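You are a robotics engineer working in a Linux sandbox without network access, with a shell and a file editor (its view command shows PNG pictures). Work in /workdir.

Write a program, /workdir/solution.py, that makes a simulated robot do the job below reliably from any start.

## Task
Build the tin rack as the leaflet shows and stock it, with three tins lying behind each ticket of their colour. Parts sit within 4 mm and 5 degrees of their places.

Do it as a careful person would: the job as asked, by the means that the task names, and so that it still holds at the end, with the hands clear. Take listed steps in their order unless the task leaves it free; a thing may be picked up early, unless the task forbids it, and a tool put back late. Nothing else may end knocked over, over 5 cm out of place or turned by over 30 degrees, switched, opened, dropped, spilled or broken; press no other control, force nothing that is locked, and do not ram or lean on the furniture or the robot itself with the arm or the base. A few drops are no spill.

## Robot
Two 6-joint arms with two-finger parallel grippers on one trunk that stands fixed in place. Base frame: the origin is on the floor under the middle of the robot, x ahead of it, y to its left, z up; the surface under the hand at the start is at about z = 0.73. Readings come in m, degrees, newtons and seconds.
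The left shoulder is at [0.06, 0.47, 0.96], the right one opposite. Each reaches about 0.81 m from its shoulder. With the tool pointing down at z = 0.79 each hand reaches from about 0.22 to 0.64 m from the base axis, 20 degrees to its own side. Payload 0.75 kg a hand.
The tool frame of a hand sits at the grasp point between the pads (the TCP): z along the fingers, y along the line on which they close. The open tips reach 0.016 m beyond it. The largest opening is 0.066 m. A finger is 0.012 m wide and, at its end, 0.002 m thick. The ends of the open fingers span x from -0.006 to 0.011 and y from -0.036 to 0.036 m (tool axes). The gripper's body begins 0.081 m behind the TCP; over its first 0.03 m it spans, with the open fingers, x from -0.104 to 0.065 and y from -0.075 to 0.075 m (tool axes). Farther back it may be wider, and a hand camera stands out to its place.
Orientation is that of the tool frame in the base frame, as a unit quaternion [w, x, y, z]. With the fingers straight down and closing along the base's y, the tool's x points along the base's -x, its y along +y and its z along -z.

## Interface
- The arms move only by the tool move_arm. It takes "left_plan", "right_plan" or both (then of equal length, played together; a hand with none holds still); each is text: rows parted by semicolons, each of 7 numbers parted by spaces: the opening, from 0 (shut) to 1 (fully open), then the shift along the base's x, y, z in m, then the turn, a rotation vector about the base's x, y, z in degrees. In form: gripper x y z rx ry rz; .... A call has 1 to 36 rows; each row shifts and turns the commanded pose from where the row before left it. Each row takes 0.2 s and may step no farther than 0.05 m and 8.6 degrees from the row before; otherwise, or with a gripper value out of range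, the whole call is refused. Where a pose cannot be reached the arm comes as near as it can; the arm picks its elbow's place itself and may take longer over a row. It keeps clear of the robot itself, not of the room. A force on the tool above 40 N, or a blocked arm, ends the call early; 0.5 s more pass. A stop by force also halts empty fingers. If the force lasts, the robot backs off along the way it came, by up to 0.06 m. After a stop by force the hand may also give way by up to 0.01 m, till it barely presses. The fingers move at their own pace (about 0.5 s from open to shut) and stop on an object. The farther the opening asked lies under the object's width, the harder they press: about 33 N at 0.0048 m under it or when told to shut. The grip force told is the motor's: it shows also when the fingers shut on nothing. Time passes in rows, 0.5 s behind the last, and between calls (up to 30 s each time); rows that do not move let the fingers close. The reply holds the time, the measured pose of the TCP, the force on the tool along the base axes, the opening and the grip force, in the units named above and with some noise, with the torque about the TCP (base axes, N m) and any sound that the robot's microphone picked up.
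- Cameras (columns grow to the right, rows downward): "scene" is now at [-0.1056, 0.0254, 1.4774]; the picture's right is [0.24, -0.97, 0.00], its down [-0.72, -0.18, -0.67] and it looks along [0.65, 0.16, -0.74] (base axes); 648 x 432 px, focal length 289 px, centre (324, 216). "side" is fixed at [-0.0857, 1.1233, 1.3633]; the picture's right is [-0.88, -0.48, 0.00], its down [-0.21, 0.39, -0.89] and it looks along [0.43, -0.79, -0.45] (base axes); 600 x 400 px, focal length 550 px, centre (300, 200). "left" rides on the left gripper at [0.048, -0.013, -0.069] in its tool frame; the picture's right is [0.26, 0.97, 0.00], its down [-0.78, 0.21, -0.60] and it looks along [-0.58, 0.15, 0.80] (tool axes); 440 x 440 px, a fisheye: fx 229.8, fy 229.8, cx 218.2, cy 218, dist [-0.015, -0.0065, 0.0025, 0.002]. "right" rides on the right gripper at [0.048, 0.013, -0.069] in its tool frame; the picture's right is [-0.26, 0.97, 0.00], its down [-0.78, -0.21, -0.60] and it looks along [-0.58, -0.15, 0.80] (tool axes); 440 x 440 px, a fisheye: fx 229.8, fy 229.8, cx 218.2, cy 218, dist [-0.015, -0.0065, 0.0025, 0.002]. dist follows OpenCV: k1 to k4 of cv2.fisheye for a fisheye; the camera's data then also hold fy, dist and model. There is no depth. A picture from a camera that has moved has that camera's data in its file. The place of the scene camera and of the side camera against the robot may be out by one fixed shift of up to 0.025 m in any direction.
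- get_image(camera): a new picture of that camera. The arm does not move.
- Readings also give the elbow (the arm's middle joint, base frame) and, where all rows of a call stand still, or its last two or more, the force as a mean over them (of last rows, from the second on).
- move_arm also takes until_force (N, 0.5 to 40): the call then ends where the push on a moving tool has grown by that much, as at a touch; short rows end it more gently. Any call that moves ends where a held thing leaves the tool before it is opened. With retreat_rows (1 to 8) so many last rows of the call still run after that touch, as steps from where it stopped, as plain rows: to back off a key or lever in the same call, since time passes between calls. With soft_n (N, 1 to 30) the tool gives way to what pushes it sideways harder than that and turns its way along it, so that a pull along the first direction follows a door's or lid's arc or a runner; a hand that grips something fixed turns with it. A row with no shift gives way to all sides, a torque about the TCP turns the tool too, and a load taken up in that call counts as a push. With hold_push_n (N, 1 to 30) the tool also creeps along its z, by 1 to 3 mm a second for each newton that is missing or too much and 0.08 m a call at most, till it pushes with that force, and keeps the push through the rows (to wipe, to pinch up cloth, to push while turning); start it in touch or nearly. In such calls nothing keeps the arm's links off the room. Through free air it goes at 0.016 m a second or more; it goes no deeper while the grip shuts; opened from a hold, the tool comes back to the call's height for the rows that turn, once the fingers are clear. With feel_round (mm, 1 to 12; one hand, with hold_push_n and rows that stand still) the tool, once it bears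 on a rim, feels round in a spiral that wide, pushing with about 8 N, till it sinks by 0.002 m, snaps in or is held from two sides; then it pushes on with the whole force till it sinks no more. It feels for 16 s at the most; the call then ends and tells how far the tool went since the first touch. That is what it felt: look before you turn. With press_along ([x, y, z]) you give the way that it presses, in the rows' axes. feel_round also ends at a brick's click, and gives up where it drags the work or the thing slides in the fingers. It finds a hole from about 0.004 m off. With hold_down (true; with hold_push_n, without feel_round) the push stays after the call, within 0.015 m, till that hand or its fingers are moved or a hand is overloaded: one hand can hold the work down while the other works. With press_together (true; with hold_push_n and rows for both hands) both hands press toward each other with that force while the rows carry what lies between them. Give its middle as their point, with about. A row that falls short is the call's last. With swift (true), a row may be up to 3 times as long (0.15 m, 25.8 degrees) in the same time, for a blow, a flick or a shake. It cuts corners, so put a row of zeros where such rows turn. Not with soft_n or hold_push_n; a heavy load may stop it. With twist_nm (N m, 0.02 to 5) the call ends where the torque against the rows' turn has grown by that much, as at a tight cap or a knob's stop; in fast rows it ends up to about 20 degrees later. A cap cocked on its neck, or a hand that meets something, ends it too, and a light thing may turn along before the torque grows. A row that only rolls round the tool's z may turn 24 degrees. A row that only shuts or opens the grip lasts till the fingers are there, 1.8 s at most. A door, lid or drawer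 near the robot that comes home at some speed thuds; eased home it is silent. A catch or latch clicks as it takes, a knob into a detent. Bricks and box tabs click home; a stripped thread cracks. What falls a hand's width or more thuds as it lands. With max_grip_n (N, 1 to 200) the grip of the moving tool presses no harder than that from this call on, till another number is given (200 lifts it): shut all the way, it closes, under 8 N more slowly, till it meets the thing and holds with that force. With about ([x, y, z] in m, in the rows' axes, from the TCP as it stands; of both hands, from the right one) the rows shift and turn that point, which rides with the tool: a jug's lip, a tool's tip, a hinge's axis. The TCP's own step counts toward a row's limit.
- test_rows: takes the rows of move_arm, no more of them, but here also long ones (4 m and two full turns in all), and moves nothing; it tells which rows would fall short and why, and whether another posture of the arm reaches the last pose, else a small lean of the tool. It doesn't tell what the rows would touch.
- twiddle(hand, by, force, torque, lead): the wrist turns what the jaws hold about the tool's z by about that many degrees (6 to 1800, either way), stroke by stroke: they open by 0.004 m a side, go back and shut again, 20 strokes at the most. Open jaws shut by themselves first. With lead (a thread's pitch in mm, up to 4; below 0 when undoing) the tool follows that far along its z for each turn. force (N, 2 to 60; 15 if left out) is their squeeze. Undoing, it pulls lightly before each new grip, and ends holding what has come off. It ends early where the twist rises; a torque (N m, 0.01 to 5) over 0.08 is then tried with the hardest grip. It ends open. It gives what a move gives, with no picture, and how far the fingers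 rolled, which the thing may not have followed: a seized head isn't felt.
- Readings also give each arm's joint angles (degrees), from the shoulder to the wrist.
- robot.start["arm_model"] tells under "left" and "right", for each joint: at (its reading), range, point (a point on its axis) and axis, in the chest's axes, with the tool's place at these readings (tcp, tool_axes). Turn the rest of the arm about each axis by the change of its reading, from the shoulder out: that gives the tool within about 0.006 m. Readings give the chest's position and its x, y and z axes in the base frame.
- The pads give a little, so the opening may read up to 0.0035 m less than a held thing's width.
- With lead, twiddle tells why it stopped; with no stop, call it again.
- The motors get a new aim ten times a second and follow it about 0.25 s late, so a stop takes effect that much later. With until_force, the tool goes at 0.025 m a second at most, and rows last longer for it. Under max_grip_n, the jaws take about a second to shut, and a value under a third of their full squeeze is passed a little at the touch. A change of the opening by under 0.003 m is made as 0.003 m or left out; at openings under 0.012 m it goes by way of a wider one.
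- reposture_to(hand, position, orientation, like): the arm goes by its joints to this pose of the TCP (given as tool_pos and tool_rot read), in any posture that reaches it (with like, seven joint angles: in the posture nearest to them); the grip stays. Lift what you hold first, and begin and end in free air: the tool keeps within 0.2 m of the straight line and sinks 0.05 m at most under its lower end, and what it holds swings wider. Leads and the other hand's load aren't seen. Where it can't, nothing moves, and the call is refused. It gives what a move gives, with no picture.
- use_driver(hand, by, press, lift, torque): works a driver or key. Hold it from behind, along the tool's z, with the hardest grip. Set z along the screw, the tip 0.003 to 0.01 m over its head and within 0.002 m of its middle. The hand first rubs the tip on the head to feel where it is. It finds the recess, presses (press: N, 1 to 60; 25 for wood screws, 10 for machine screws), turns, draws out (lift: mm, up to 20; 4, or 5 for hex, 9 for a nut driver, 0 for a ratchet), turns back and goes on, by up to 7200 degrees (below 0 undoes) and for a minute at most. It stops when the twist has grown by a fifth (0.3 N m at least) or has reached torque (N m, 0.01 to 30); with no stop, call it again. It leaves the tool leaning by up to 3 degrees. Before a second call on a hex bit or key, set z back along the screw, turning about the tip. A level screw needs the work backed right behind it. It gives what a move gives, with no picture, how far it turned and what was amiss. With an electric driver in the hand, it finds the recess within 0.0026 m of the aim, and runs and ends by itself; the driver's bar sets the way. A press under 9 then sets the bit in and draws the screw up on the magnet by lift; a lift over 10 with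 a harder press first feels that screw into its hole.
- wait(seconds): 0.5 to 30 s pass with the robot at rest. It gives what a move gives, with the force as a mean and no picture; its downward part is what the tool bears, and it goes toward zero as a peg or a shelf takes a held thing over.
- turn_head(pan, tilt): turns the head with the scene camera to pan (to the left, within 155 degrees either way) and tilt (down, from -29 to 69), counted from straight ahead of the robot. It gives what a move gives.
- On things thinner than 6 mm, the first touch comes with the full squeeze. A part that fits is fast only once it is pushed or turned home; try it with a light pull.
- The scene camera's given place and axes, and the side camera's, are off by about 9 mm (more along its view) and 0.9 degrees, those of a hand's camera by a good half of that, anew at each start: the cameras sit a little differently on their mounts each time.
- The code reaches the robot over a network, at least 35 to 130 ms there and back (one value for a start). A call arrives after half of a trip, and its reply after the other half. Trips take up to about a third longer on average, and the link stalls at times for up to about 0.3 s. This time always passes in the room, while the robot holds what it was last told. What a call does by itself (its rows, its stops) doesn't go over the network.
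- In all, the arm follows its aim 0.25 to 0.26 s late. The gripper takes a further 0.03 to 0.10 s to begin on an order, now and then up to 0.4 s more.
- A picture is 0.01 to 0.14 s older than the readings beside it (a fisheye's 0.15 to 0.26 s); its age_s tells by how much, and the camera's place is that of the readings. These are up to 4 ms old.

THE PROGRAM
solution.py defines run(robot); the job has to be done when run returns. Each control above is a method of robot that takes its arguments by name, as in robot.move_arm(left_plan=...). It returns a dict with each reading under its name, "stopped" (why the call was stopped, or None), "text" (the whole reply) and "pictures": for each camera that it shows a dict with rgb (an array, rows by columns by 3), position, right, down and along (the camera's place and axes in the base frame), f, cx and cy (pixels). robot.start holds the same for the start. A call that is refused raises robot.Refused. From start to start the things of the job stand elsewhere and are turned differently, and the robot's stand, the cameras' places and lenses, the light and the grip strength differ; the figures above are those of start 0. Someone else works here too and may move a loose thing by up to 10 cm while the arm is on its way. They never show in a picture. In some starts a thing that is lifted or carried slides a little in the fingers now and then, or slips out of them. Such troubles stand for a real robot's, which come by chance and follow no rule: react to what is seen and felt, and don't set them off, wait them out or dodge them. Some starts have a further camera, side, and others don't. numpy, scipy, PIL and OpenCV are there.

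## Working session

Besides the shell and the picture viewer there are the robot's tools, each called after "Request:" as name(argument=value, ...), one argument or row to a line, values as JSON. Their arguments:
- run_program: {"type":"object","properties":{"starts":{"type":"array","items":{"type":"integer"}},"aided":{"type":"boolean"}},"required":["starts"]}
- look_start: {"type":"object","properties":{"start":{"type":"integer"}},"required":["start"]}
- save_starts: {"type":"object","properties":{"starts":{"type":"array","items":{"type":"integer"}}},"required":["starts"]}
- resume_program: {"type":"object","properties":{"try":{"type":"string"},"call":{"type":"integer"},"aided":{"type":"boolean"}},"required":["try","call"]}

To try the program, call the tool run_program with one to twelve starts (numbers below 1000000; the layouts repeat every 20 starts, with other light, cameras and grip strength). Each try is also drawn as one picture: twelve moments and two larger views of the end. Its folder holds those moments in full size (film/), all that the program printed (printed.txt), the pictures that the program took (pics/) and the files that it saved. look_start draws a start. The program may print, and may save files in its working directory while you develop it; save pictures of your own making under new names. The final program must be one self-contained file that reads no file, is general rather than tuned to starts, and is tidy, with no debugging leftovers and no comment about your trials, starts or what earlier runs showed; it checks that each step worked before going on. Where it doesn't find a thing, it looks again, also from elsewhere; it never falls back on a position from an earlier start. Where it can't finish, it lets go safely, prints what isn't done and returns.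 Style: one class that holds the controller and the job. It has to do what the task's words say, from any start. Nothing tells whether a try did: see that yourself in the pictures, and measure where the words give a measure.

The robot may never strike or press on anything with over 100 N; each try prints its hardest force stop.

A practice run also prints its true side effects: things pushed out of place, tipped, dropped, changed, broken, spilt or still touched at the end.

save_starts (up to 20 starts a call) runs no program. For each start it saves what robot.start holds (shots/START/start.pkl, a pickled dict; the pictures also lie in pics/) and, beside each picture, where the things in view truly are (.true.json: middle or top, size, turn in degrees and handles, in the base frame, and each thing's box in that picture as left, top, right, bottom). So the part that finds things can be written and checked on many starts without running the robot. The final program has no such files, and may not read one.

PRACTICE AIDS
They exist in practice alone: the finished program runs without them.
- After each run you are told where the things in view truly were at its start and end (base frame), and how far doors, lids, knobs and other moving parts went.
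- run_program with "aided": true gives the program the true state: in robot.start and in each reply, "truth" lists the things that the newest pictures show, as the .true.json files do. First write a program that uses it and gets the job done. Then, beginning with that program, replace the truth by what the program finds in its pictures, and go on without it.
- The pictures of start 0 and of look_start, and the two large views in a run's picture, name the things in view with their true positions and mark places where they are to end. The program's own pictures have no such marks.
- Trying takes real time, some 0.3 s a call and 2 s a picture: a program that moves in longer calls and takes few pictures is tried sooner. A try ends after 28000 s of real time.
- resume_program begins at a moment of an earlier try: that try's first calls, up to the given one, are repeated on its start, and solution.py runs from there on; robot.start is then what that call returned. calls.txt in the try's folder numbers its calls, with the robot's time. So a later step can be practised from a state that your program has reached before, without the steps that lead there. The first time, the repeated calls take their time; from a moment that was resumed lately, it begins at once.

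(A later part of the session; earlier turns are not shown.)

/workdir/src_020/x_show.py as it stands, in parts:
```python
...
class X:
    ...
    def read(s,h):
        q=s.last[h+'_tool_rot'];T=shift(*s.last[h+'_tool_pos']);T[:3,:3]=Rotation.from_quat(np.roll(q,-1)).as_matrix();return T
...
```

```bash
cd /workdir && ls && cat build.sh && wc -l src/*.py && cat t_conf.py && cat src/x_dev.py src/x_full.py
```

```text
a_depth.py
a_fam.py
a_fr2.py
a_fr3.py
a_fr4.py
a_fric.py
a_grip.py
a_joint.py
a_jump.py
a_keep.py
a_kit.py
a_lag.py
a_lift.py
a_m.py
a_ortho.py
a_pre.py
a_rim.py
a_show.py
a_sit.py
a_stat.py
a_top.py
a_tr.py
a_tray.py
build.sh
dev.py
dev.txt
e.py
ed.py
eng.py
fake.py
fit_base.pkl
fit_cams.pkl
fit_left.pkl
fit_right.pkl
kin.py
lg.sh
lib.py
lib0.py
m_base.py
m_kin.py
m_kin2.py
m_left.py
m_right.py
mkresume.py
o1.txt
o2.txt
ortho.py
pics
runs
shapes0.py
shots
show.py
showm.py
solution.py
solution_014_dev.py
solution_020_final.py
src
src_013
src_014
src_016
src_017
src_019
src_020
start0
t_acq.py
t_block.py
t_col.py
t_conf.py
t_edge.py
t_ev.py
t_fake.py
t_fam.py
t_far.py
t_fh.py
t_find.py
t_height.py
t_lay.py
t_mount.py
t_pics.py
t_piv.py
t_pl.py
t_plan.py
t_raw.py
t_rc.py
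t_rect.py
t_replay.py
t_roll.py
t_scene.py
t_seq.py
t_stand.py
t_tick.py
t_tick2.py
t_tin.py
t_z.py
t_zoom.py
tools.py
truth.py
v
vis0.py
#!/bin/bash
# build.sh [extra dev files]: lib.py = all but run(); solution.py = lib + extras (or the final file with none)
cd /workdir; cat src/[1-8]*.py src/x_dev.py > lib.py
if [ $# = 0 ]; then cat src/[1-9]*.py > solution.py; else cat lib.py "$@" > solution.py; fi
python -c "import ast;ast.parse(open('solution.py').read())"
   168 src/10_geometry.py
   275 src/20_shapes.py
   233 src/30_vision.py
   233 src/40_estimate.py
   273 src/50_look.py
   250 src/60_motion.py
   194 src/65_find.py
   131 src/70_plan.py
   449 src/80_job.py
    10 src/90_run.py
   110 src/x_dev.py
    51 src/x_drift.py
    12 src/x_full.py
    29 src/x_roll.py
    87 src/x_show.py
    43 src/x_stress.py
    10 src/x_survey.py
  2558 total
"""confirm_ticket's test on recorded views: positives (check_rack views), negatives (empty or raised seat)"""
import sys,glob,re
from show import *
P=[];N=[];U=[]
for run in sorted(r[5:] for p in sys.argv[1:] for r in glob.glob('runs/'+p)):
    L=open('runs/%s/dev.txt'%run).read().split('\n')
    ks=[i for i,l in enumerate(L) if 'MARK check' in l]
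    if not ks: continue
    calls=[int(l.split()[0][1:]) for l in L[ks[0]:ks[0]+12] if ' look ' in l]
    d,v=get(run,calls[0]);b=builder(d['after']);seated={n:s for n,s in b.seated.items() if 'ticket' in n}
    def test(c,n,seat):
        d,v=get(run,c);b=builder(d['after']);b.hang(n,'base');b.assume(n,seat,spread((1.2,1,1.5),1.5));v.matches=RackBuilder.fit(b,v,[n])
        return v.matches[n][0],v.matches[n][1]*b.coloured(v,n),RackBuilder.bears_out(b,v,n) and b.sits(n,seat)
    for c in calls:
        for n,seat in seated.items(): P.append(test(c,n,seat));U.append(test(c,n,at(0,0,-7)@seat))
    for i,l in enumerate(L):
        m=re.search(r'PLACE \w+ (ticket \d)',l)
        if m and m.group(1).endswith(list(seated)[0][-1]):
            c=[int(x.split()[0][1:]) for x in L[i:i+9] if ' look ' in x][1]
            for n in list(seated)[1:]: N.append(test(c,n,seated[n]))
for t,a in (('seated',P),('7 mm high',U),('empty',N)):
    a=np.array(a,float);a=a[a[:,0]>=8];print(t,len(a),'passed %.2f'%a[:,2].mean(),'score',np.percentile(a[:,1],[5,25,50,75,95]).round(2).tolist())


# ---- development only
import pickle, time, copy, os
np.set_printoptions(linewidth=200, suppress=True, precision=1)
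STATE = ('covariance', 'frames', 'arms', 'things', 'seated', 'head', 'random')
fmt = lambda d: '%s%s' % (d[:3] * 1e3, d[3:] / DEG)


class Counted:
    def __init__(s, robot, n=0):
        s.r = robot; s.start = robot.start; s.Refused = robot.Refused; s.n = n
    def __getattr__(s, k):
        f = getattr(s.r, k)
        def g(**kw):
            s.n += 1
            return f(**kw)
        return g


class Dev(RackBuilder):
    def __init__(s, robot):
        super().__init__(Counted(robot)); s.moves = []; s.notes = []; s.pics = 0; s.t0 = time.process_time(); s.out = open('dev.txt', 'w', buffering=1)
    def say(s, *a):
        print('[%d %.0f]' % (s.robot.n, s.reply['t']), *a, file=s.out)
    def state(s):
        d = {k: getattr(s, k) for k in STATE}
        d['things'] = {n: SimpleNamespace(**{**vars(t), 'shape': None}) for n, t in s.things.items()}
        d['views'] = {n: SimpleNamespace(camera=v.camera, focal=v.focal, centre=v.centre, dist=v.dist) for n, v in s.views.items()}
        d['reply'] = {k: v for k, v in s.reply.items() if k != 'pictures'}
        return d
    def restore(s, d):
        for k, v in copy.deepcopy(d).items(): setattr(s, k, v)
        for t in s.things.values(): t.shape = SHAPES[t.kind]; t.setbacks = getattr(t, 'setbacks', 0); t.vain_searches = getattr(t, 'vain_searches', 0)
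        for a in s.arms.values():
            if not hasattr(a, 'width'): a.width = s.things[a.held].shape.width * MM if a.held else 0.0
        for n, v in getattr(s, 'views', {}).items():
            s.views[n] = make_view(dict(rgb=np.zeros((440, 440, 3) if v.dist is not None else (432, 648, 3)), cx=v.centre[0], cy=v.centre[1], dist=v.dist, f=v.focal), v.camera, {})
    def mark(s, tag):
        pickle.dump(s.state(), open('state_%d.pkl' % s.robot.n, 'wb')); s.say('MARK', tag)
    def take_picture(s, camera):
        r = s.robot.get_image(camera=camera); s.picture = r['pictures'][camera]; s.truth = r.get('truth')
        real = s.robot; s.robot = SimpleNamespace(get_image=lambda camera: r)
        v = super().take_picture(camera); s.robot = real
        return v
    def study(s, view, single=()):
        s.pics += 1; before = copy.deepcopy(s.state()); C = s.pose(view.camera); t = time.process_time()
        old = {n: s.frames[n].local for n in (*single, 'base')}
        super().study(view, single)
        pickle.dump(dict(before=before, after=s.state(), picture=s.picture, camera=view.camera, single=single, matches=view.matches, call=s.robot.n, truth=s.truth), open('look_%d.pkl' % s.robot.n, 'wb'))
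        f = lambda d: '%s%s' % (d[:3] * 1e3, d[3:] / DEG)
        s.say('look', view.camera.split()[0], '%.1fs' % (time.process_time() - t), 'cam', f(difference(C, s.pose(view.camera))),
              ' '.join('%s:%d/%.2f' % (n.replace(' ', ''), c, m) for n, (c, m) in view.matches.items() if c >= 25 and (m < 0.5 or n == 'base') or n in single),
              *[n + f(to_step(inv(old[n]) @ s.frames[n].local)) for n in old if abs(to_step(inv(old[n]) @ s.frames[n].local)).max() > 6e-4], 'off ' + fmt(s.offset(*s.way)) if s.way else '')
    def take_reply(s, r):
        super().take_reply(r)
        extra = [l for l in r['text'].split('\n') if l.split(':')[0] not in r and l.strip()]
        if r['stopped'] or extra: s.say('TEXT', r['stopped'], extra)
    def drive(s, hand, path, pace=1.0, touching=False):
        a = s.arms[hand]; q0 = a.angles; lag = a.lag; goal = path[-1] - a.error
        ok = super().drive(hand, path, pace, touching)
        e = difference(forward(a.shoulder, goal), forward(a.shoulder, a.angles))
        s.moves.append(dict(hand=hand, q0=q0, path=np.array(path) - a.error, cmd=inverse(a.shoulder, a.aim)[0], q=a.angles, lag=lag, local=s.frames[a.held].local if a.held else None, shoulder=a.shoulder, touching=touching, held=a.held, pace=pace, force=s.reply[hand + '_contact_force'], call=s.robot.n))
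        s.say(hand[0], 'touch' if touching else 'move', (s.pose(hand)[:3, 3] * 1e3).round().astype(int), 'err', e[:3] * 1e3, e[3:] / DEG, 'F', np.array(s.reply[hand + '_contact_force']), 'gap %.1f' % (a.gap * 1e3), '' if ok else 'FAILED', 'off ' + fmt(s.offset(*s.way)) if s.way and a.held else '')
        return ok
    def grip(s, hand, gap):
        super().grip(hand, gap)
        if gap == 0: s.say('shut', '%.1f' % (s.arms[hand].gap * 1e3))
    def describe(s, G):
        p = apply(G, PAD) * 1e3
        if edgewise(G): return 'u%.1f y%.1f z%.1f EDGE along %s' % (*p, G[:3, 2] * 10)
        return 'u%.1f y%.1f z%.1f p%.1f%s' % (*p, np.degrees(np.arctan2(G[0, 2], -G[2, 2])), 'f' if G[1, 1] < 0 else '')
    def take(s, hand, name, number, roll, *a):
        s.say('TAKE', hand, name, s.describe(s.grasps[s.things[name].kind].poses[number]), 'roll', roll); ok = super().take(hand, name, number, roll, *a)
        s.say('took' if ok else 'MISSED', 'gap %.1f force %.0f' % (s.arms[hand].gap * 1e3, s.reply[hand + '_finger_force']), s.describe(inv(s.frames[name].local)) if ok else ''); return ok
    def place(s, hand, name, seat, way):
        s.say('PLACE', hand, name, s.describe(inv(s.frames[name].local))); s.way = (name, way); r = super().place(hand, name, seat, way); s.way = None; return r
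    way = None
    def find_again(s, name, *g):
        s.mark('search ' + name); old = s.pose(name); ok = super().find_again(name, *g)
        s.say('FOUND' if ok else 'NOT FOUND', name, 'moved', fmt(difference(old, s.pose(name))), 'at', fmt(to_step(s.pose(name)))); s.notes.append('search %s@%d%s' % (name, s.robot.n, '' if ok else ' FAILED')); return ok
    def weigh_up(s, name, *a):
        r = super().weigh_up(name, *a); s.say('best fit', ' '.join('%.0f/%d' % (f.total, f.shown) for f in r), fmt(to_step(r[0].pose))); return r
    def slide(s, name, move, handle):
        s.mark('slide'); T = s.pose(name); s.say('SLIDE', name, fmt(to_step(T)), 'by', fmt(to_step(move)), handle); ok = super().slide(name, move, handle)
        s.say('SLID', ok, fmt(to_step(inv(T) @ s.pose(name)))); s.notes.append('slide %s@%d' % (name, s.robot.n)); return ok
    def roll(s, name, way):
        s.mark('roll'); T = s.upright(name); s.say('ROLL', name, fmt(to_step(T)), way); ok = super().roll(name, way)
        s.say('ROLLED', ok, fmt(to_step(inv(T) @ s.upright(name)))); s.notes.append('roll %s@%d' % (name, s.robot.n)); return ok
    def confirm_ticket(s, name, seat):
        ok = super().confirm_ticket(name, seat); s.say('CONFIRM', name, ok); s.notes.append('confirm %s@%d %s' % (name, s.robot.n, ok)); return ok
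    def bears_out(s, view, name):
        s.say('SHOWN', name, '%d/%.2f' % view.matches[name], '%.2f' % s.coloured(view, name)); return super().bears_out(view, name)
    def find_in_hand(s, view, name):
        old = s.describe(inv(s.frames[name].local)); super().find_in_hand(view, name); s.say('INHAND', name, old, '->', s.describe(inv(s.frames[name].local))); s.notes.append('inhand %s@%d' % (name, s.robot.n))
    def lose(s, hand, name):
        s.say('LOST', name); s.notes.append('slip %s@%d' % (name, s.robot.n)); super().lose(hand, name)
    def check_rack(s):
        s.mark('check'); before = dict(s.seated); ok = super().check_rack()
        s.say('CHECK', ok, [n for n in before if n not in s.seated])
        for n, T in before.items(): s.say('  final', n, fmt(s.offset(n, T)))
        return ok
    def bring(s, name, seat):
        s.mark('bring %s to y=%d' % (name, seat[1, 3] * 1e3)); t = s.reply['t']
        try: super().bring(name, seat)
        except RuntimeError as e: s.say('SETBACK', e); s.notes.append('setback %s@%d' % (name, s.robot.n)); raise
        finally: s.say('DONE' if name in s.seated else 'NOT DONE', name, fmt(s.offset(name, seat)), '%.0fs' % (s.reply['t'] - t))
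    def finish(s):
        pickle.dump(s.moves, open('moves.pkl', 'wb')); s.mark('end')
        print('cpu %.0f pics %d' % (time.process_time() - s.t0, s.pics), *s.notes)


def run(robot):
    b = Dev(robot)
    try:
        b.work()
        print('all done')
    except RuntimeError as e:
        print('gave up:', e); b.say('GAVE UP', e)
        for c in ('left', 'right', 'scene'): b.look(c)
    finally:
        b.leave(); b.finish()
```

```bash
cd /workdir && cat src/80_job.py src/90_run.py
```

```text
    # ------------------------------------------------------------ handling

    def feels(self, hand):
        """Whether the gap between the shut fingers is that of what they were to take."""
        arm = self.arms[hand]
        return max(arm.width - 4.5 * MM, 0.25 * MM) < arm.gap < arm.width + 2.5 * MM

    def sees(self, camera, name):
        """Looks at a thing; false if it should show and does not. One that lies free has to show plainly."""
        view = self.look(camera, name)
        count, share = view.matches[name]
        return count < 12 or (share >= 0.25 if self.holder(name) else share * self.coloured(view, name) >= 0.55)

    def bears_out(self, view, name):
        """Whether a picture plainly shows a thing where it is believed to be."""
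        count, share = view.matches[name]
        return count >= 8 and share * self.coloured(view, name) >= 0.55

    def confirm_ticket(self, name, seat):
        """Little of a ticket shows over its holder; tells whether closer looks find it in its seat after all."""
        thing, before, shown = self.things[name], self.frames[name].local, 0
        if thing.kind != "ticket":
            return False
        thing.doubtful = True
        for hand, azimuth in product(HANDS, (0, -35)):
            view = self.view_from(hand, name, azimuth, 35, 0.18)
            if view:
                self.assume(name, seat, spread((1.2, 1, 1.5), 1.5))
                view.matches.update(self.fit(view, [name]))
                shown += self.bears_out(view, name) and self.sits(name, seat)
            if shown == 2:
                thing.doubtful = False
                return True
        self.assume(name, before, spread(2, 2))
        return False

    def take(self, hand, name, number, roll, waiting, symmetry):
        """Goes to a thing by way of a waiting pose, looks, and shuts the fingers on it by one of its grasps."""
        thing, arm, grasps = self.things[name], self.arms[hand], self.grasps[self.things[name].kind]
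        grasp, pads, arm.width = grasps.poses[number], grasps.pads[number], grasps.widths[number]
        hold = symmetry @ rolled(grasp, roll)
        if not self.travel(hand, waiting(self.pose(name) @ hold), opened(arm.width)):
            return False
        expected = apply(self.frames[name].local, thing.shape.middle)
        seen = self.sees(hand, name)
        strayed = np.linalg.norm(apply(self.frames[name].local, thing.shape.middle) - expected)
        if not seen or (strayed > 8 * MM and not (thing.searches or self.holder(name))):
            thing.doubtful = not self.holder(name)
            return False
        tool = self.pose(name) @ hold
        if self.glide(hand, blend(waiting(tool), tool, 0.3), tool, pace=0.5):
            if edgewise(grasp) and not self.holder(name):
                self.press(hand, raised(tool, -3 * MM))
            self.grip(hand, 0)
            if edgewise(grasp):
                arm.width = np.clip(arm.gap, arm.width - 2 * MM, arm.width + 5 * MM)
            if self.feels(hand):
                self.hang(name, hand, symmetry)
                askew = abs(roll) * (1.0 if thing.kind == "ramp" else 0.2)
                self.assume(name, inv(grasp), spread(0.3, (0.6 + askew, 0, 0.6 + 0.1 * abs(roll))), (1, 3, 5), pads)
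                self.loosen(name, spread((0.6, 0, 0.6), (0, 0.6, 0)), pads)
                arm.held = name
                return True
        self.grip(hand, opened(arm.width))
        self.glide(hand, waiting(tool))
        thing.doubtful = not self.holder(name)
        return False

    def slide(self, name, move, handle):
        """Slides a thing by a move in its own axes, holding its own wall or that of a part in its clips."""
        frame, (wall, width) = self.frames[name], self.things[handle].shape.wall
        opening = (width + 20) * MM
        for _ in range(3):
            if not all(self.find_again(other) for other in (name, handle) if self.things[other].doubtful):
                return False
            grasps = np.array([inv(self.pose(name)) @ self.pose(handle) @ wall @ hand_pose((0, 0, 0), yaw, pitch)
                               for yaw in (0, 180) for pitch in range(-45, 46, 15)]) @ shift(z=-0.016)
            start, costs = frame.local, grasps[:, 2, 2]
            for local in (start @ move, start):
                frame.local = local
                costs = costs + [self.rate(hand, name, [(self.pose(name), 0, 0.0)], grasps, 0.05, opening)[0]
                                 for hand in HANDS]
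            side, number = np.unravel_index(costs.argmin(), costs.shape)
            hand, grasp = HANDS[side], grasps[number]
            if not (np.isfinite(costs.min()) and self.travel(hand, approach(self.pose(name) @ grasp), opening)):
                return False
            gripped = self.sees(hand, handle) and self.glide(hand, self.pose(name) @ grasp, pace=0.4)
            if gripped:
                self.grip(hand, 0)
                gripped = abs(self.arms[hand].gap / MM - width) < 5
            if gripped:
                self.glide(hand, self.pose(name) @ move @ grasp, pace=0.15, touching=True)
                self.assume(name, inv(self.pose(frame.parent)) @ self.pose(hand) @ inv(grasp), spread(3, 2.5),
                            (0, 1, 5), shift(*grasp[:3, 3]))
            self.grip(hand, opening)
            self.glide(hand, approach(self.pose(name) @ grasp))
            if gripped:
                self.look_over(name)
                return True
            self.things[handle].doubtful = True
        return False

    def roll(self, name, way):
        """Rolls a lying tin so many mm along its y, with shut fingertips that press on its top."""
        ways = np.linspace(0, way, 7)
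        angles = (ways - 0.7 * way) / TIN_RADIUS
        spots = shift(0, ways * MM + TIN_RADIUS * MM * np.sin(angles), TIN_RADIUS * MM * np.cos(angles))
        tips = np.array([hand_pose((0, 0, 0), yaw, pitch) for yaw in (0, 180) for pitch in range(-30, 31, 15)])
        tips = tips @ shift(-0.003, 0, -0.016)
        costs = tips[:, 2, 2] + [sum(self.rate(hand, name, [(self.upright(name) @ spot, 0, 0.0)], tips, 0.05, 0.0)[0]
                                     for spot in spots[::3]) for hand in HANDS]
        side, number = np.unravel_index(costs.argmin(), costs.shape)
        hand, tools = HANDS[side], spots @ tips[number]
        if not (np.isfinite(costs.min()) and self.travel(hand, approach(self.upright(name) @ tools[0]), 0.0)):
            return False
        if self.sees(hand, name):
            start = self.upright(name)
            self.glide(hand, raised(start @ tools[0], 8 * MM), pace=0.4)
            self.press(hand, *start @ tools)
            self.glide(hand, raised(self.pose(hand), 0.05), pace=0.3, touching=True)
            self.frames[name].local = inv(self.pose(self.frames[name].parent)) @ start @ at(0, way, 0)
        self.things[name].doubtful = True
        self.find_again(name)
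        return True

    def make_room(self, name):
        """Rolls a tin or slides a ramp that is hemmed in, or another one beside it; tells whether it did."""
        if self.things[name].kind == "tin":
            return np.isinf(self.pick_cost(name)) and any(self.roll(*roll) for roll in self.useful_rolls(name))
        ramps = [other for other, thing in self.things.items() if thing.kind == "ramp" and other not in self.seated
                 and not thing.doubtful and self.pose(other)[2, 2] > 0.95]
        if name in ramps and self.pick_cost(name) > 3:
            for ramp in sorted(ramps, key=lambda other: other != name):
                move = self.best_move(ramp, cuboid((0, -15, 15), (-45, -25, 25, 45), [0]), lambda: self.pick_cost(name))
                if move is not None and self.slide(ramp, move, ramp):
                    return True
        return False

    def pick(self, name, seat):
        """Lifts a thing by the hand and the grasp that get it to its seat most easily; after misses, by others."""
        thing, support = self.things[name], self.frames[name].parent
        loads = solids(self.thing_pieces((name, "base", *KIT)))
        if clearance(apply(raised(self.pose(name), 15 * MM), thing.shape.skin), loads) < -2.5 * MM:
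            raise RuntimeError(f"something lies on the {thing.kind}")
        onward = self.costs_to_go(name, seat, 2)
        rated = {hand: self.pick_costs(hand, name) for hand in HANDS}
        costs = np.array([rated[hand][0] + onward[hand] for hand in HANDS])
        costs += self.random.random(costs.shape) * max(thing.searches - 1, 0)
        if not np.isfinite(costs.min()):
            raise RuntimeError(f"no hand can bring the {thing.kind} to its place")
        side, number = np.unravel_index(costs.argmin(), costs.shape)
        hand, (T, roll, _) = HANDS[side], self.pick_ways(name)[rated[HANDS[side]][1][number]]
        if self.take(hand, name, number, roll, approach, inv(self.pose(name)) @ T):
            thing.origin, tool = self.pose(name), self.pose(hand)
            self.glide(hand, raised(tool, thing.shape.lift * MM), touching=True)
            if support:
                self.loosen(support, NUDGE)
            shortfall = thing.shape.lift * MM - (self.pose(hand)[2, 3] - tool[2, 3])
            tugging = self.reply[hand + "_contact_force"][2] < -9
            if shortfall < (6 if tugging else 12) * MM:
                self.inspect(name, [hand])
            else:
                self.glide(hand, tool, pace=0.3, touching=True)
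                self.let_go(hand, name, support)
                thing.doubtful = True

    def lose(self, hand, name):
        """Takes note that a thing has left the fingers, and lifts the hand off it."""
        self.hang(name, None)
        self.arms[hand].held, self.things[name].doubtful = None, True
        self.glide(hand, raised(self.pose(hand), 0.04))

    def hand_over(self, giver, name, costs):
        """Passes the held thing to the other hand, which takes it by the cheapest grasp that can be met."""
        taker, shape, grasps = OTHER[giver], self.things[name].shape, self.grasps[self.things[name].kind]
        for k in np.argsort(costs)[:min(12, np.isfinite(costs).sum())]:
            for meeting in self.meetings(giver, shape.turnover @ grasps.poses[k], grasps.widths[k]):
                if not (self.travel(giver, meeting @ inv(self.frames[name].local)) and self.inspect(name, [giver])):
                    return
                if self.take(taker, name, k, 0, lambda T: T @ shift(z=-BACK_OFF), shape.turnover):
                    self.arms[giver].held = None
                    self.grip(giver, opened(self.arms[giver].width))
                    self.glide(giver, self.pose(giver) @ shift(z=-BACK_OFF))
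                    self.loosen(name, spread((1, 0, 1), (0, 1, 0)), self.pads_on(taker, name))
                    self.look(giver, name)
                return
        raise RuntimeError(f"the hands cannot pass the {self.things[name].kind} between them")

    def watch(self, hand, name, stations):
        """Puts the free hand where its camera best sees the base and the other hand's load at the first station."""
        other, shape = OTHER[hand], self.things[name].shape
        working = [self.solve(other, tool) for tool in stations]
        pieces = sum((self.arm_pieces(other, joints, FULL_GAP) for joints in working), [])
        pieces += [(name, shape, tool @ self.frames[name].local) for tool in stations]
        obstacles = solids(pieces + self.thing_pieces() + [("room", ROOM, np.eye(4))])
        target = apply(stations[0] @ self.frames[name].local, shape.middle)
        points, views = self.moving_skin(hand, FULL_GAP), []
        for wish in cuboid(range(-180, 180, 20), (12, 25, 40), (0.15, 0.2, 0.26, 0.33)):
            tool = self.viewpoint(hand, target, *wish, 18)
            joints = self.solve(hand, tool)
            if self.strain(hand, joints) < 0.6 and self.room_at(hand, joints, points, obstacles) >= NEAR:
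                with self.posed({hand: joints - self.arms[hand].error, other: working[0] - self.arms[other].error}):
                    owners = self.sample(self.views[hand], [name, "base"], 9).groups // 1000
                views.append((np.sum(owners == 0) * np.sqrt(min(np.sum(owners == 1), 120)), tool))
        views.sort(key=lambda view: -view[0])
        return any(self.travel(hand, tool, FULL_GAP, False) for score, tool in views[:4] if score > 0)

    def offset(self, name, seat):
        """How far a thing is from a seat, as a shift and a turn in the base's axes."""
        return difference(seat, inv(self.pose("base")) @ self.pose(name))

    def above(self, name, way, height, x=0.0, y=0.0):
        """The tool's pose when the held thing is so many mm above and beside a pose on the base."""
        return self.pose("base") @ shift(x * MM, y * MM, height * MM) @ way @ inv(self.frames[name].local)

    def inspect(self, name, cameras):
        """Looks how a held thing lies in the fingers now."""
        hand = self.holder(name)
        self.loosen(name, SLIDE + WOBBLE, self.pads_on(hand, name))
        if not self.feels(hand):
            return False
        seen = [self.sees(camera, name) for camera in cameras]
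        if not any(seen):
            self.find_in_hand(self.views[cameras[0]], name)
        return all(seen)

    def lower(self, hand, name, way, ledges, cameras):
        """Presses the held thing down past the ledges, circling where it catches; tells whether it is down."""
        caught = 0
        while caught < 4:
            height = self.offset(name, way)[2] / MM
            level = min(height, max([0] + [ledge for ledge in ledges if ledge < height + 2.5]))
            if level == 0 and self.things[name].kind == "tin":
                self.glide(hand, self.above(name, way, 0), pace=0.3, touching=True)
            else:
                circle = [self.above(name, way, level, (0.5 + caught) * np.cos(angle), (0.5 + caught) * np.sin(angle))
                          for angle in np.arange(9) * np.pi / 3 if caught]
                self.press(hand, self.above(name, way, level), *circle)
            self.loosen("base", spread((0.7, 0.7, 0), (0, 0, 0.2)))
            reached = self.offset(name, way)[2] / MM
            if not self.feels(hand):
                return False
            if reached < 2.5 + 3.5 * (self.things[name].kind == "tin"):
                return True
            caught = caught + 1 if reached > level - 3 else 0
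            if caught and not self.inspect(name, cameras):
                return False
        return False

    def place(self, hand, name, seat, way):
        """Lowers the held thing to a pose on the base, under both hands' cameras, and lets go."""
        shape, other = self.things[name].shape, OTHER[hand]
        drop = ramp_top(seat[0, 3] / MM) - ramp_top(way[0, 3] / MM) + (way[2, 3] - seat[2, 3]) / MM
        ledges = [ledge - drop for ledge in shape.ledges]
        if not (self.travel(hand, self.above(name, way, ledges[0] + 30)) and self.inspect(name, [hand])):
            return
        stations = [self.above(name, way, height) for height in (ledges[0] + 8, 0, ledges[0] + 30)]
        cameras = [other, hand] if self.watch(other, name, stations + [approach(stations[1])]) else [hand]
        if not (self.glide(hand, *(self.above(name, way, ledges[0] + height) for height in (22, 10)), pace=0.4)
                and self.inspect(name, cameras)):
            return
        if not self.lower(hand, name, way, ledges, cameras):
            if self.feels(hand):
                self.glide(hand, raised(self.pose(hand), (ledges[0] + 20) * MM - self.offset(name, way)[2]),
                           touching=True)
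            return
        self.let_go(hand, name, "base")
        if self.things[name].kind == "tin":
            self.assume(name, seat, spread((1.5, 3, 1), (0, 1, 1.5)))
        else:
            self.loosen(name, spread(0.9, 0.6))
        shown = [self.bears_out(self.look(camera, name), name) for camera in cameras]
        settled = (any(shown) and self.sits(name, seat)) or self.confirm_ticket(name, seat)
        self.things[name].doubtful = not (settled or any(shown))

    def let_go(self, hand, name, support):
        tool = self.pose(hand)
        self.hang(name, support)
        self.arms[hand].held = None
        self.glide(hand, tool, touching=True)
        self.grip(hand, self.arms[hand].width + RELEASE)
        self.glide(hand, approach(tool))

    def carry_on(self, hand, name, seat):
        """Seats the held thing, or passes it to the other hand if that is the better one for it."""
        grasps = self.grasps[self.things[name].kind]
        own, choice = self.place_costs(hand, name, seat, inv(self.frames[name].local)[None])
        index = np.argmin([np.linalg.norm(difference(G, inv(self.frames[name].local)) / spread(10, 10))
                           for G in grasps.poses])
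        costs = np.where(grasps.apart[index], self.costs_to_go(name, seat, 1)[OTHER[hand]] + grasps.costs, np.inf)
        if own[0] + grasps.costs[index] > HANDOVER + costs.min() + 0.5:
            self.hand_over(hand, name, costs)
        elif np.isfinite(own[0]):
            self.place(hand, name, seat, inv(self.pose("base")) @ self.place_ways(name, seat)[choice[0]][0])
        else:
            raise RuntimeError(f"the {self.things[name].kind} is held so that it cannot be seated")

    def sits(self, name, seat):
        """Whether a thing is in its seat; a part that is all the way down has no play to the sides."""
        limits = spread(8, (8, 180, 8)) if self.things[name].kind == "tin" else spread((6, 6, 3.5), 4)
        return (abs(self.offset(name, seat)) < limits).all()

    def bring(self, name, seat):
        """Takes a thing through whatever steps it still needs until it is seen in its seat."""
        thing = self.things[name]
        for _ in range(16):
            hand = self.holder(name)
            lost = [other for other in ("base", self.frames[name].parent, name)
                    if other in self.things and self.things[other].doubtful]
            if hand and not self.feels(hand):
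                self.lose(hand, name)
            elif lost:
                guesses = [thing.origin, self.pose("base") @ seat] if lost[0] == name else []
                if not self.find_again(lost[0], *guesses):
                    raise RuntimeError(f"the {self.things[lost[0]].kind} is not to be found")
            elif hand:
                self.carry_on(hand, name, seat)
            elif self.sits(name, seat):
                self.hang(name, "base")
                if thing.kind != "tin":
                    self.assume(name, seat, spread(0.5, 0.5))
                self.seated[name] = seat
                return
            elif not self.make_room(name):
                self.pick(name, seat)
        raise RuntimeError(f"the {thing.kind} would not go into its place")

    def put_down(self, hand):
        """Sets what a hand holds on a free part of the table, upright if it can; else on whatever is below it."""
        name = self.arms[hand].held
        shape = self.things[name].shape
        rests = [raised(T, -apply(T, shape.skin)[:, 2].min())
                 for T in (shift(*-shape.middle), shift(*-self.middle(name)) @ self.pose(name))]
        things = solids(self.thing_pieces([name]))
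        places = shift(*self.random.uniform((0.32, -0.62, TABLE), (0.72, 0.62, TABLE), (400, 3)).T)
        places = places @ turn(2, self.random.uniform(-np.pi, np.pi, len(places)))
        ways = [(T @ rest, 0, cost) for rest, cost in zip(rests, (0.0, 5.0)) for T in places
                if clearance(apply(T @ rest, shape.skin), things) > 15 * MM]
        grasp = inv(self.frames[name].local)
        if ways:
            costs, choice = self.rate(hand, name, ways, grasp[None], 0.05, self.arms[hand].width + RELEASE)
            if np.isfinite(costs[0]):
                self.travel(hand, raised(ways[choice[0]][0] @ grasp, 0.05))
        tools = raised(self.pose(hand), -np.arange(0, 0.8, 0.002))
        room = clearance(apply(tools, self.moving_skin(hand, self.arms[hand].gap)), self.obstacles(hand))
        self.glide(hand, tools[np.argmax(room < MM)], pace=0.3, touching=True)
        self.let_go(hand, name, None)

    def empty_hands(self):
        for hand, arm in self.arms.items():
            if arm.held:
                self.put_down(hand)

    def attempt(self, name, seat):
        """Brings a thing to its seat, or else leaves it lying, to be looked at afresh."""
        try:
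            self.bring(name, seat)
        except RuntimeError as trouble:
            print(f"Setback: {trouble}")
            self.empty_hands()
            self.things[name].setbacks += 1
            self.things[name].doubtful = True

    # ------------------------------------------------------------ the job

    def draw_nearer(self):
        """Slides the base a little if its back, where the header goes, is hard to reach."""
        header = next(name for name, thing in self.things.items() if thing.kind == "header")
        move = self.best_move("base", product((0, -20, -38), (0, -8, 8), (0, -4, 4, -8, 8)),
                              lambda: self.whole_cost(header, seats("header")[0]))
        if move is not None:
            self.slide("base", move, "base")

    def fetch_from_back(self, tray):
        """Draws a tray nearer if its hindmost divider is hard to reach, seats that, and pushes the tray back."""
        upright = [name for name in self.family(tray) if self.things[name].kind in ("divider", "header")]
        upright.sort(key=lambda name: self.middle(name)[0])
        if len(upright) > 1 and self.pick_cost(upright[-1]) > 2.4 and self.slide(tray, at(-72, 0, 0), upright[0]):
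            empty = self.empty(seats("divider"))
            self.attempt(upright[-1], min(empty, key=lambda seat: self.whole_cost(upright[-1], seat)))
            self.slide(tray, at(45, 0, 0), upright[0])

    def empty(self, places):
        return [seat for seat in places if not any(np.allclose(seat, T) for T in self.seated.values())]

    def fill(self, kind, places, colour=None):
        """Brings things of a kind and colour to those of the places that are still empty, troublesome ones last."""
        while self.empty(places):
            for name, thing in self.things.items():
                if thing.doubtful and thing.searches < 3:
                    self.find_again(name)
            setbacks = {name: thing.setbacks for name, thing in self.things.items() if thing.kind == kind
                        and name not in self.seated and colour in (None, self.colour(name)) and thing.setbacks < 3}
            if not setbacks:
                raise RuntimeError(f"no {kind} is left for an empty place")
            names, empty = [name for name in setbacks if setbacks[name] == min(setbacks.values())], self.empty(places)
            placed = [(name, seat) for name in setbacks for seat in empty if self.sits(name, seat)]
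            name, number = self.match_up(names, empty)
            self.attempt(*(placed[0] if placed else (name, empty[number])))

    def look_over(self, name):
        """Looks at the base or a tray with each hand from two sides; tells the best match of each thing on it."""
        best = {}
        for hand, azimuth in product(HANDS, (-45, 0)):
            if self.view_from(hand, name, azimuth, 50, 0.26):
                for other, (count, share) in self.views[hand].matches.items():
                    if count >= 12:
                        best[other] = max(best.get(other, 0), share)
        return best

    def check_rack(self):
        """Looks whether all that was seated still is; what is not, counts as not done again."""
        for name in self.seated:
            self.loosen(name, spread(0.7, 0.5))
        shares = self.look_over("base")
        amiss = [name for name, seat in self.seated.items()
                 if not ((shares.get(name, 1) >= 0.4 and self.sits(name, seat)) or self.confirm_ticket(name, seat))]
        for name in amiss:
            self.things[name].doubtful = True
            del self.seated[name]
        return not amiss

    def steps(self):
        """The leaflet's steps, as the kind of thing, its places and its colour."""
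        steps = [(kind, seats(kind), None) for kind in ("ramp", "divider", "header")]
        steps += [("ticket", [seat], colour) for colour, seat in zip(LANES, seats("ticket"))][::-1]
        return steps + [("tin", [tin_seat(colour, row)], colour) for row in range(3) for colour in LANES]

    def work(self):
        self.survey()
        self.draw_nearer()
        for _ in range(3):
            for kind, places, colour in self.steps():
                if kind == "divider":
                    for tray in KIT:
                        self.fetch_from_back(tray)
                self.fill(kind, places, colour)
            if self.check_rack():
                return

    def leave(self):
        """Puts down what the hands hold, takes them clear, and prints what is not done."""
        self.empty_hands()
        for hand in HANDS:
            self.park(hand)
        for kind, places, colour in self.steps():
            if self.empty(places):
                print(f"Not done: {len(self.empty(places))} x {colour + ' ' if colour else ''}{kind}")


def run(robot):
    builder = RackBuilder(robot)
    try:
        builder.work()
    except (RuntimeError, robot.Refused) as trouble:
        print(f"Stopped: {trouble}")
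    finally:
        builder.leave()
```

```bash
cd /workdir && export OMP_NUM_THREADS=1 OPENBLAS_NUM_THREADS=1 && python - <<'E'
s=open('t_conf.py').read()
s=s.replace("c=[int(x.split()[0][1:]) for x in L[i:i+9] if ' look ' in x][1]\n","cs=[int(x.split()[0][1:]) for x in L[i:i+12] if ' look ' in x]\n            if len(cs)<2: continue\n            c=cs[1]\n")
open('t_conf.py','w').write(s)
E
./build.sh src/x_full.py; (timeout 500 python t_conf.py '018_*' '019_start40[3568]' > o1.txt 2>&1 &) ; timeout 500 python t_fake.py 3 2>&1 | tail -5; sleep 5; cat o1.txt
```

```text
3 ok calls 285 looks 160 t 720 takes 22 missed 0 places 20 failed 0 cpu 102 elbow [(37, 'header 21'), (38, 'header 21'), (38, 'ramp 2'), (39, 'header 21'), (43, 'tin 15')] j2 68
```

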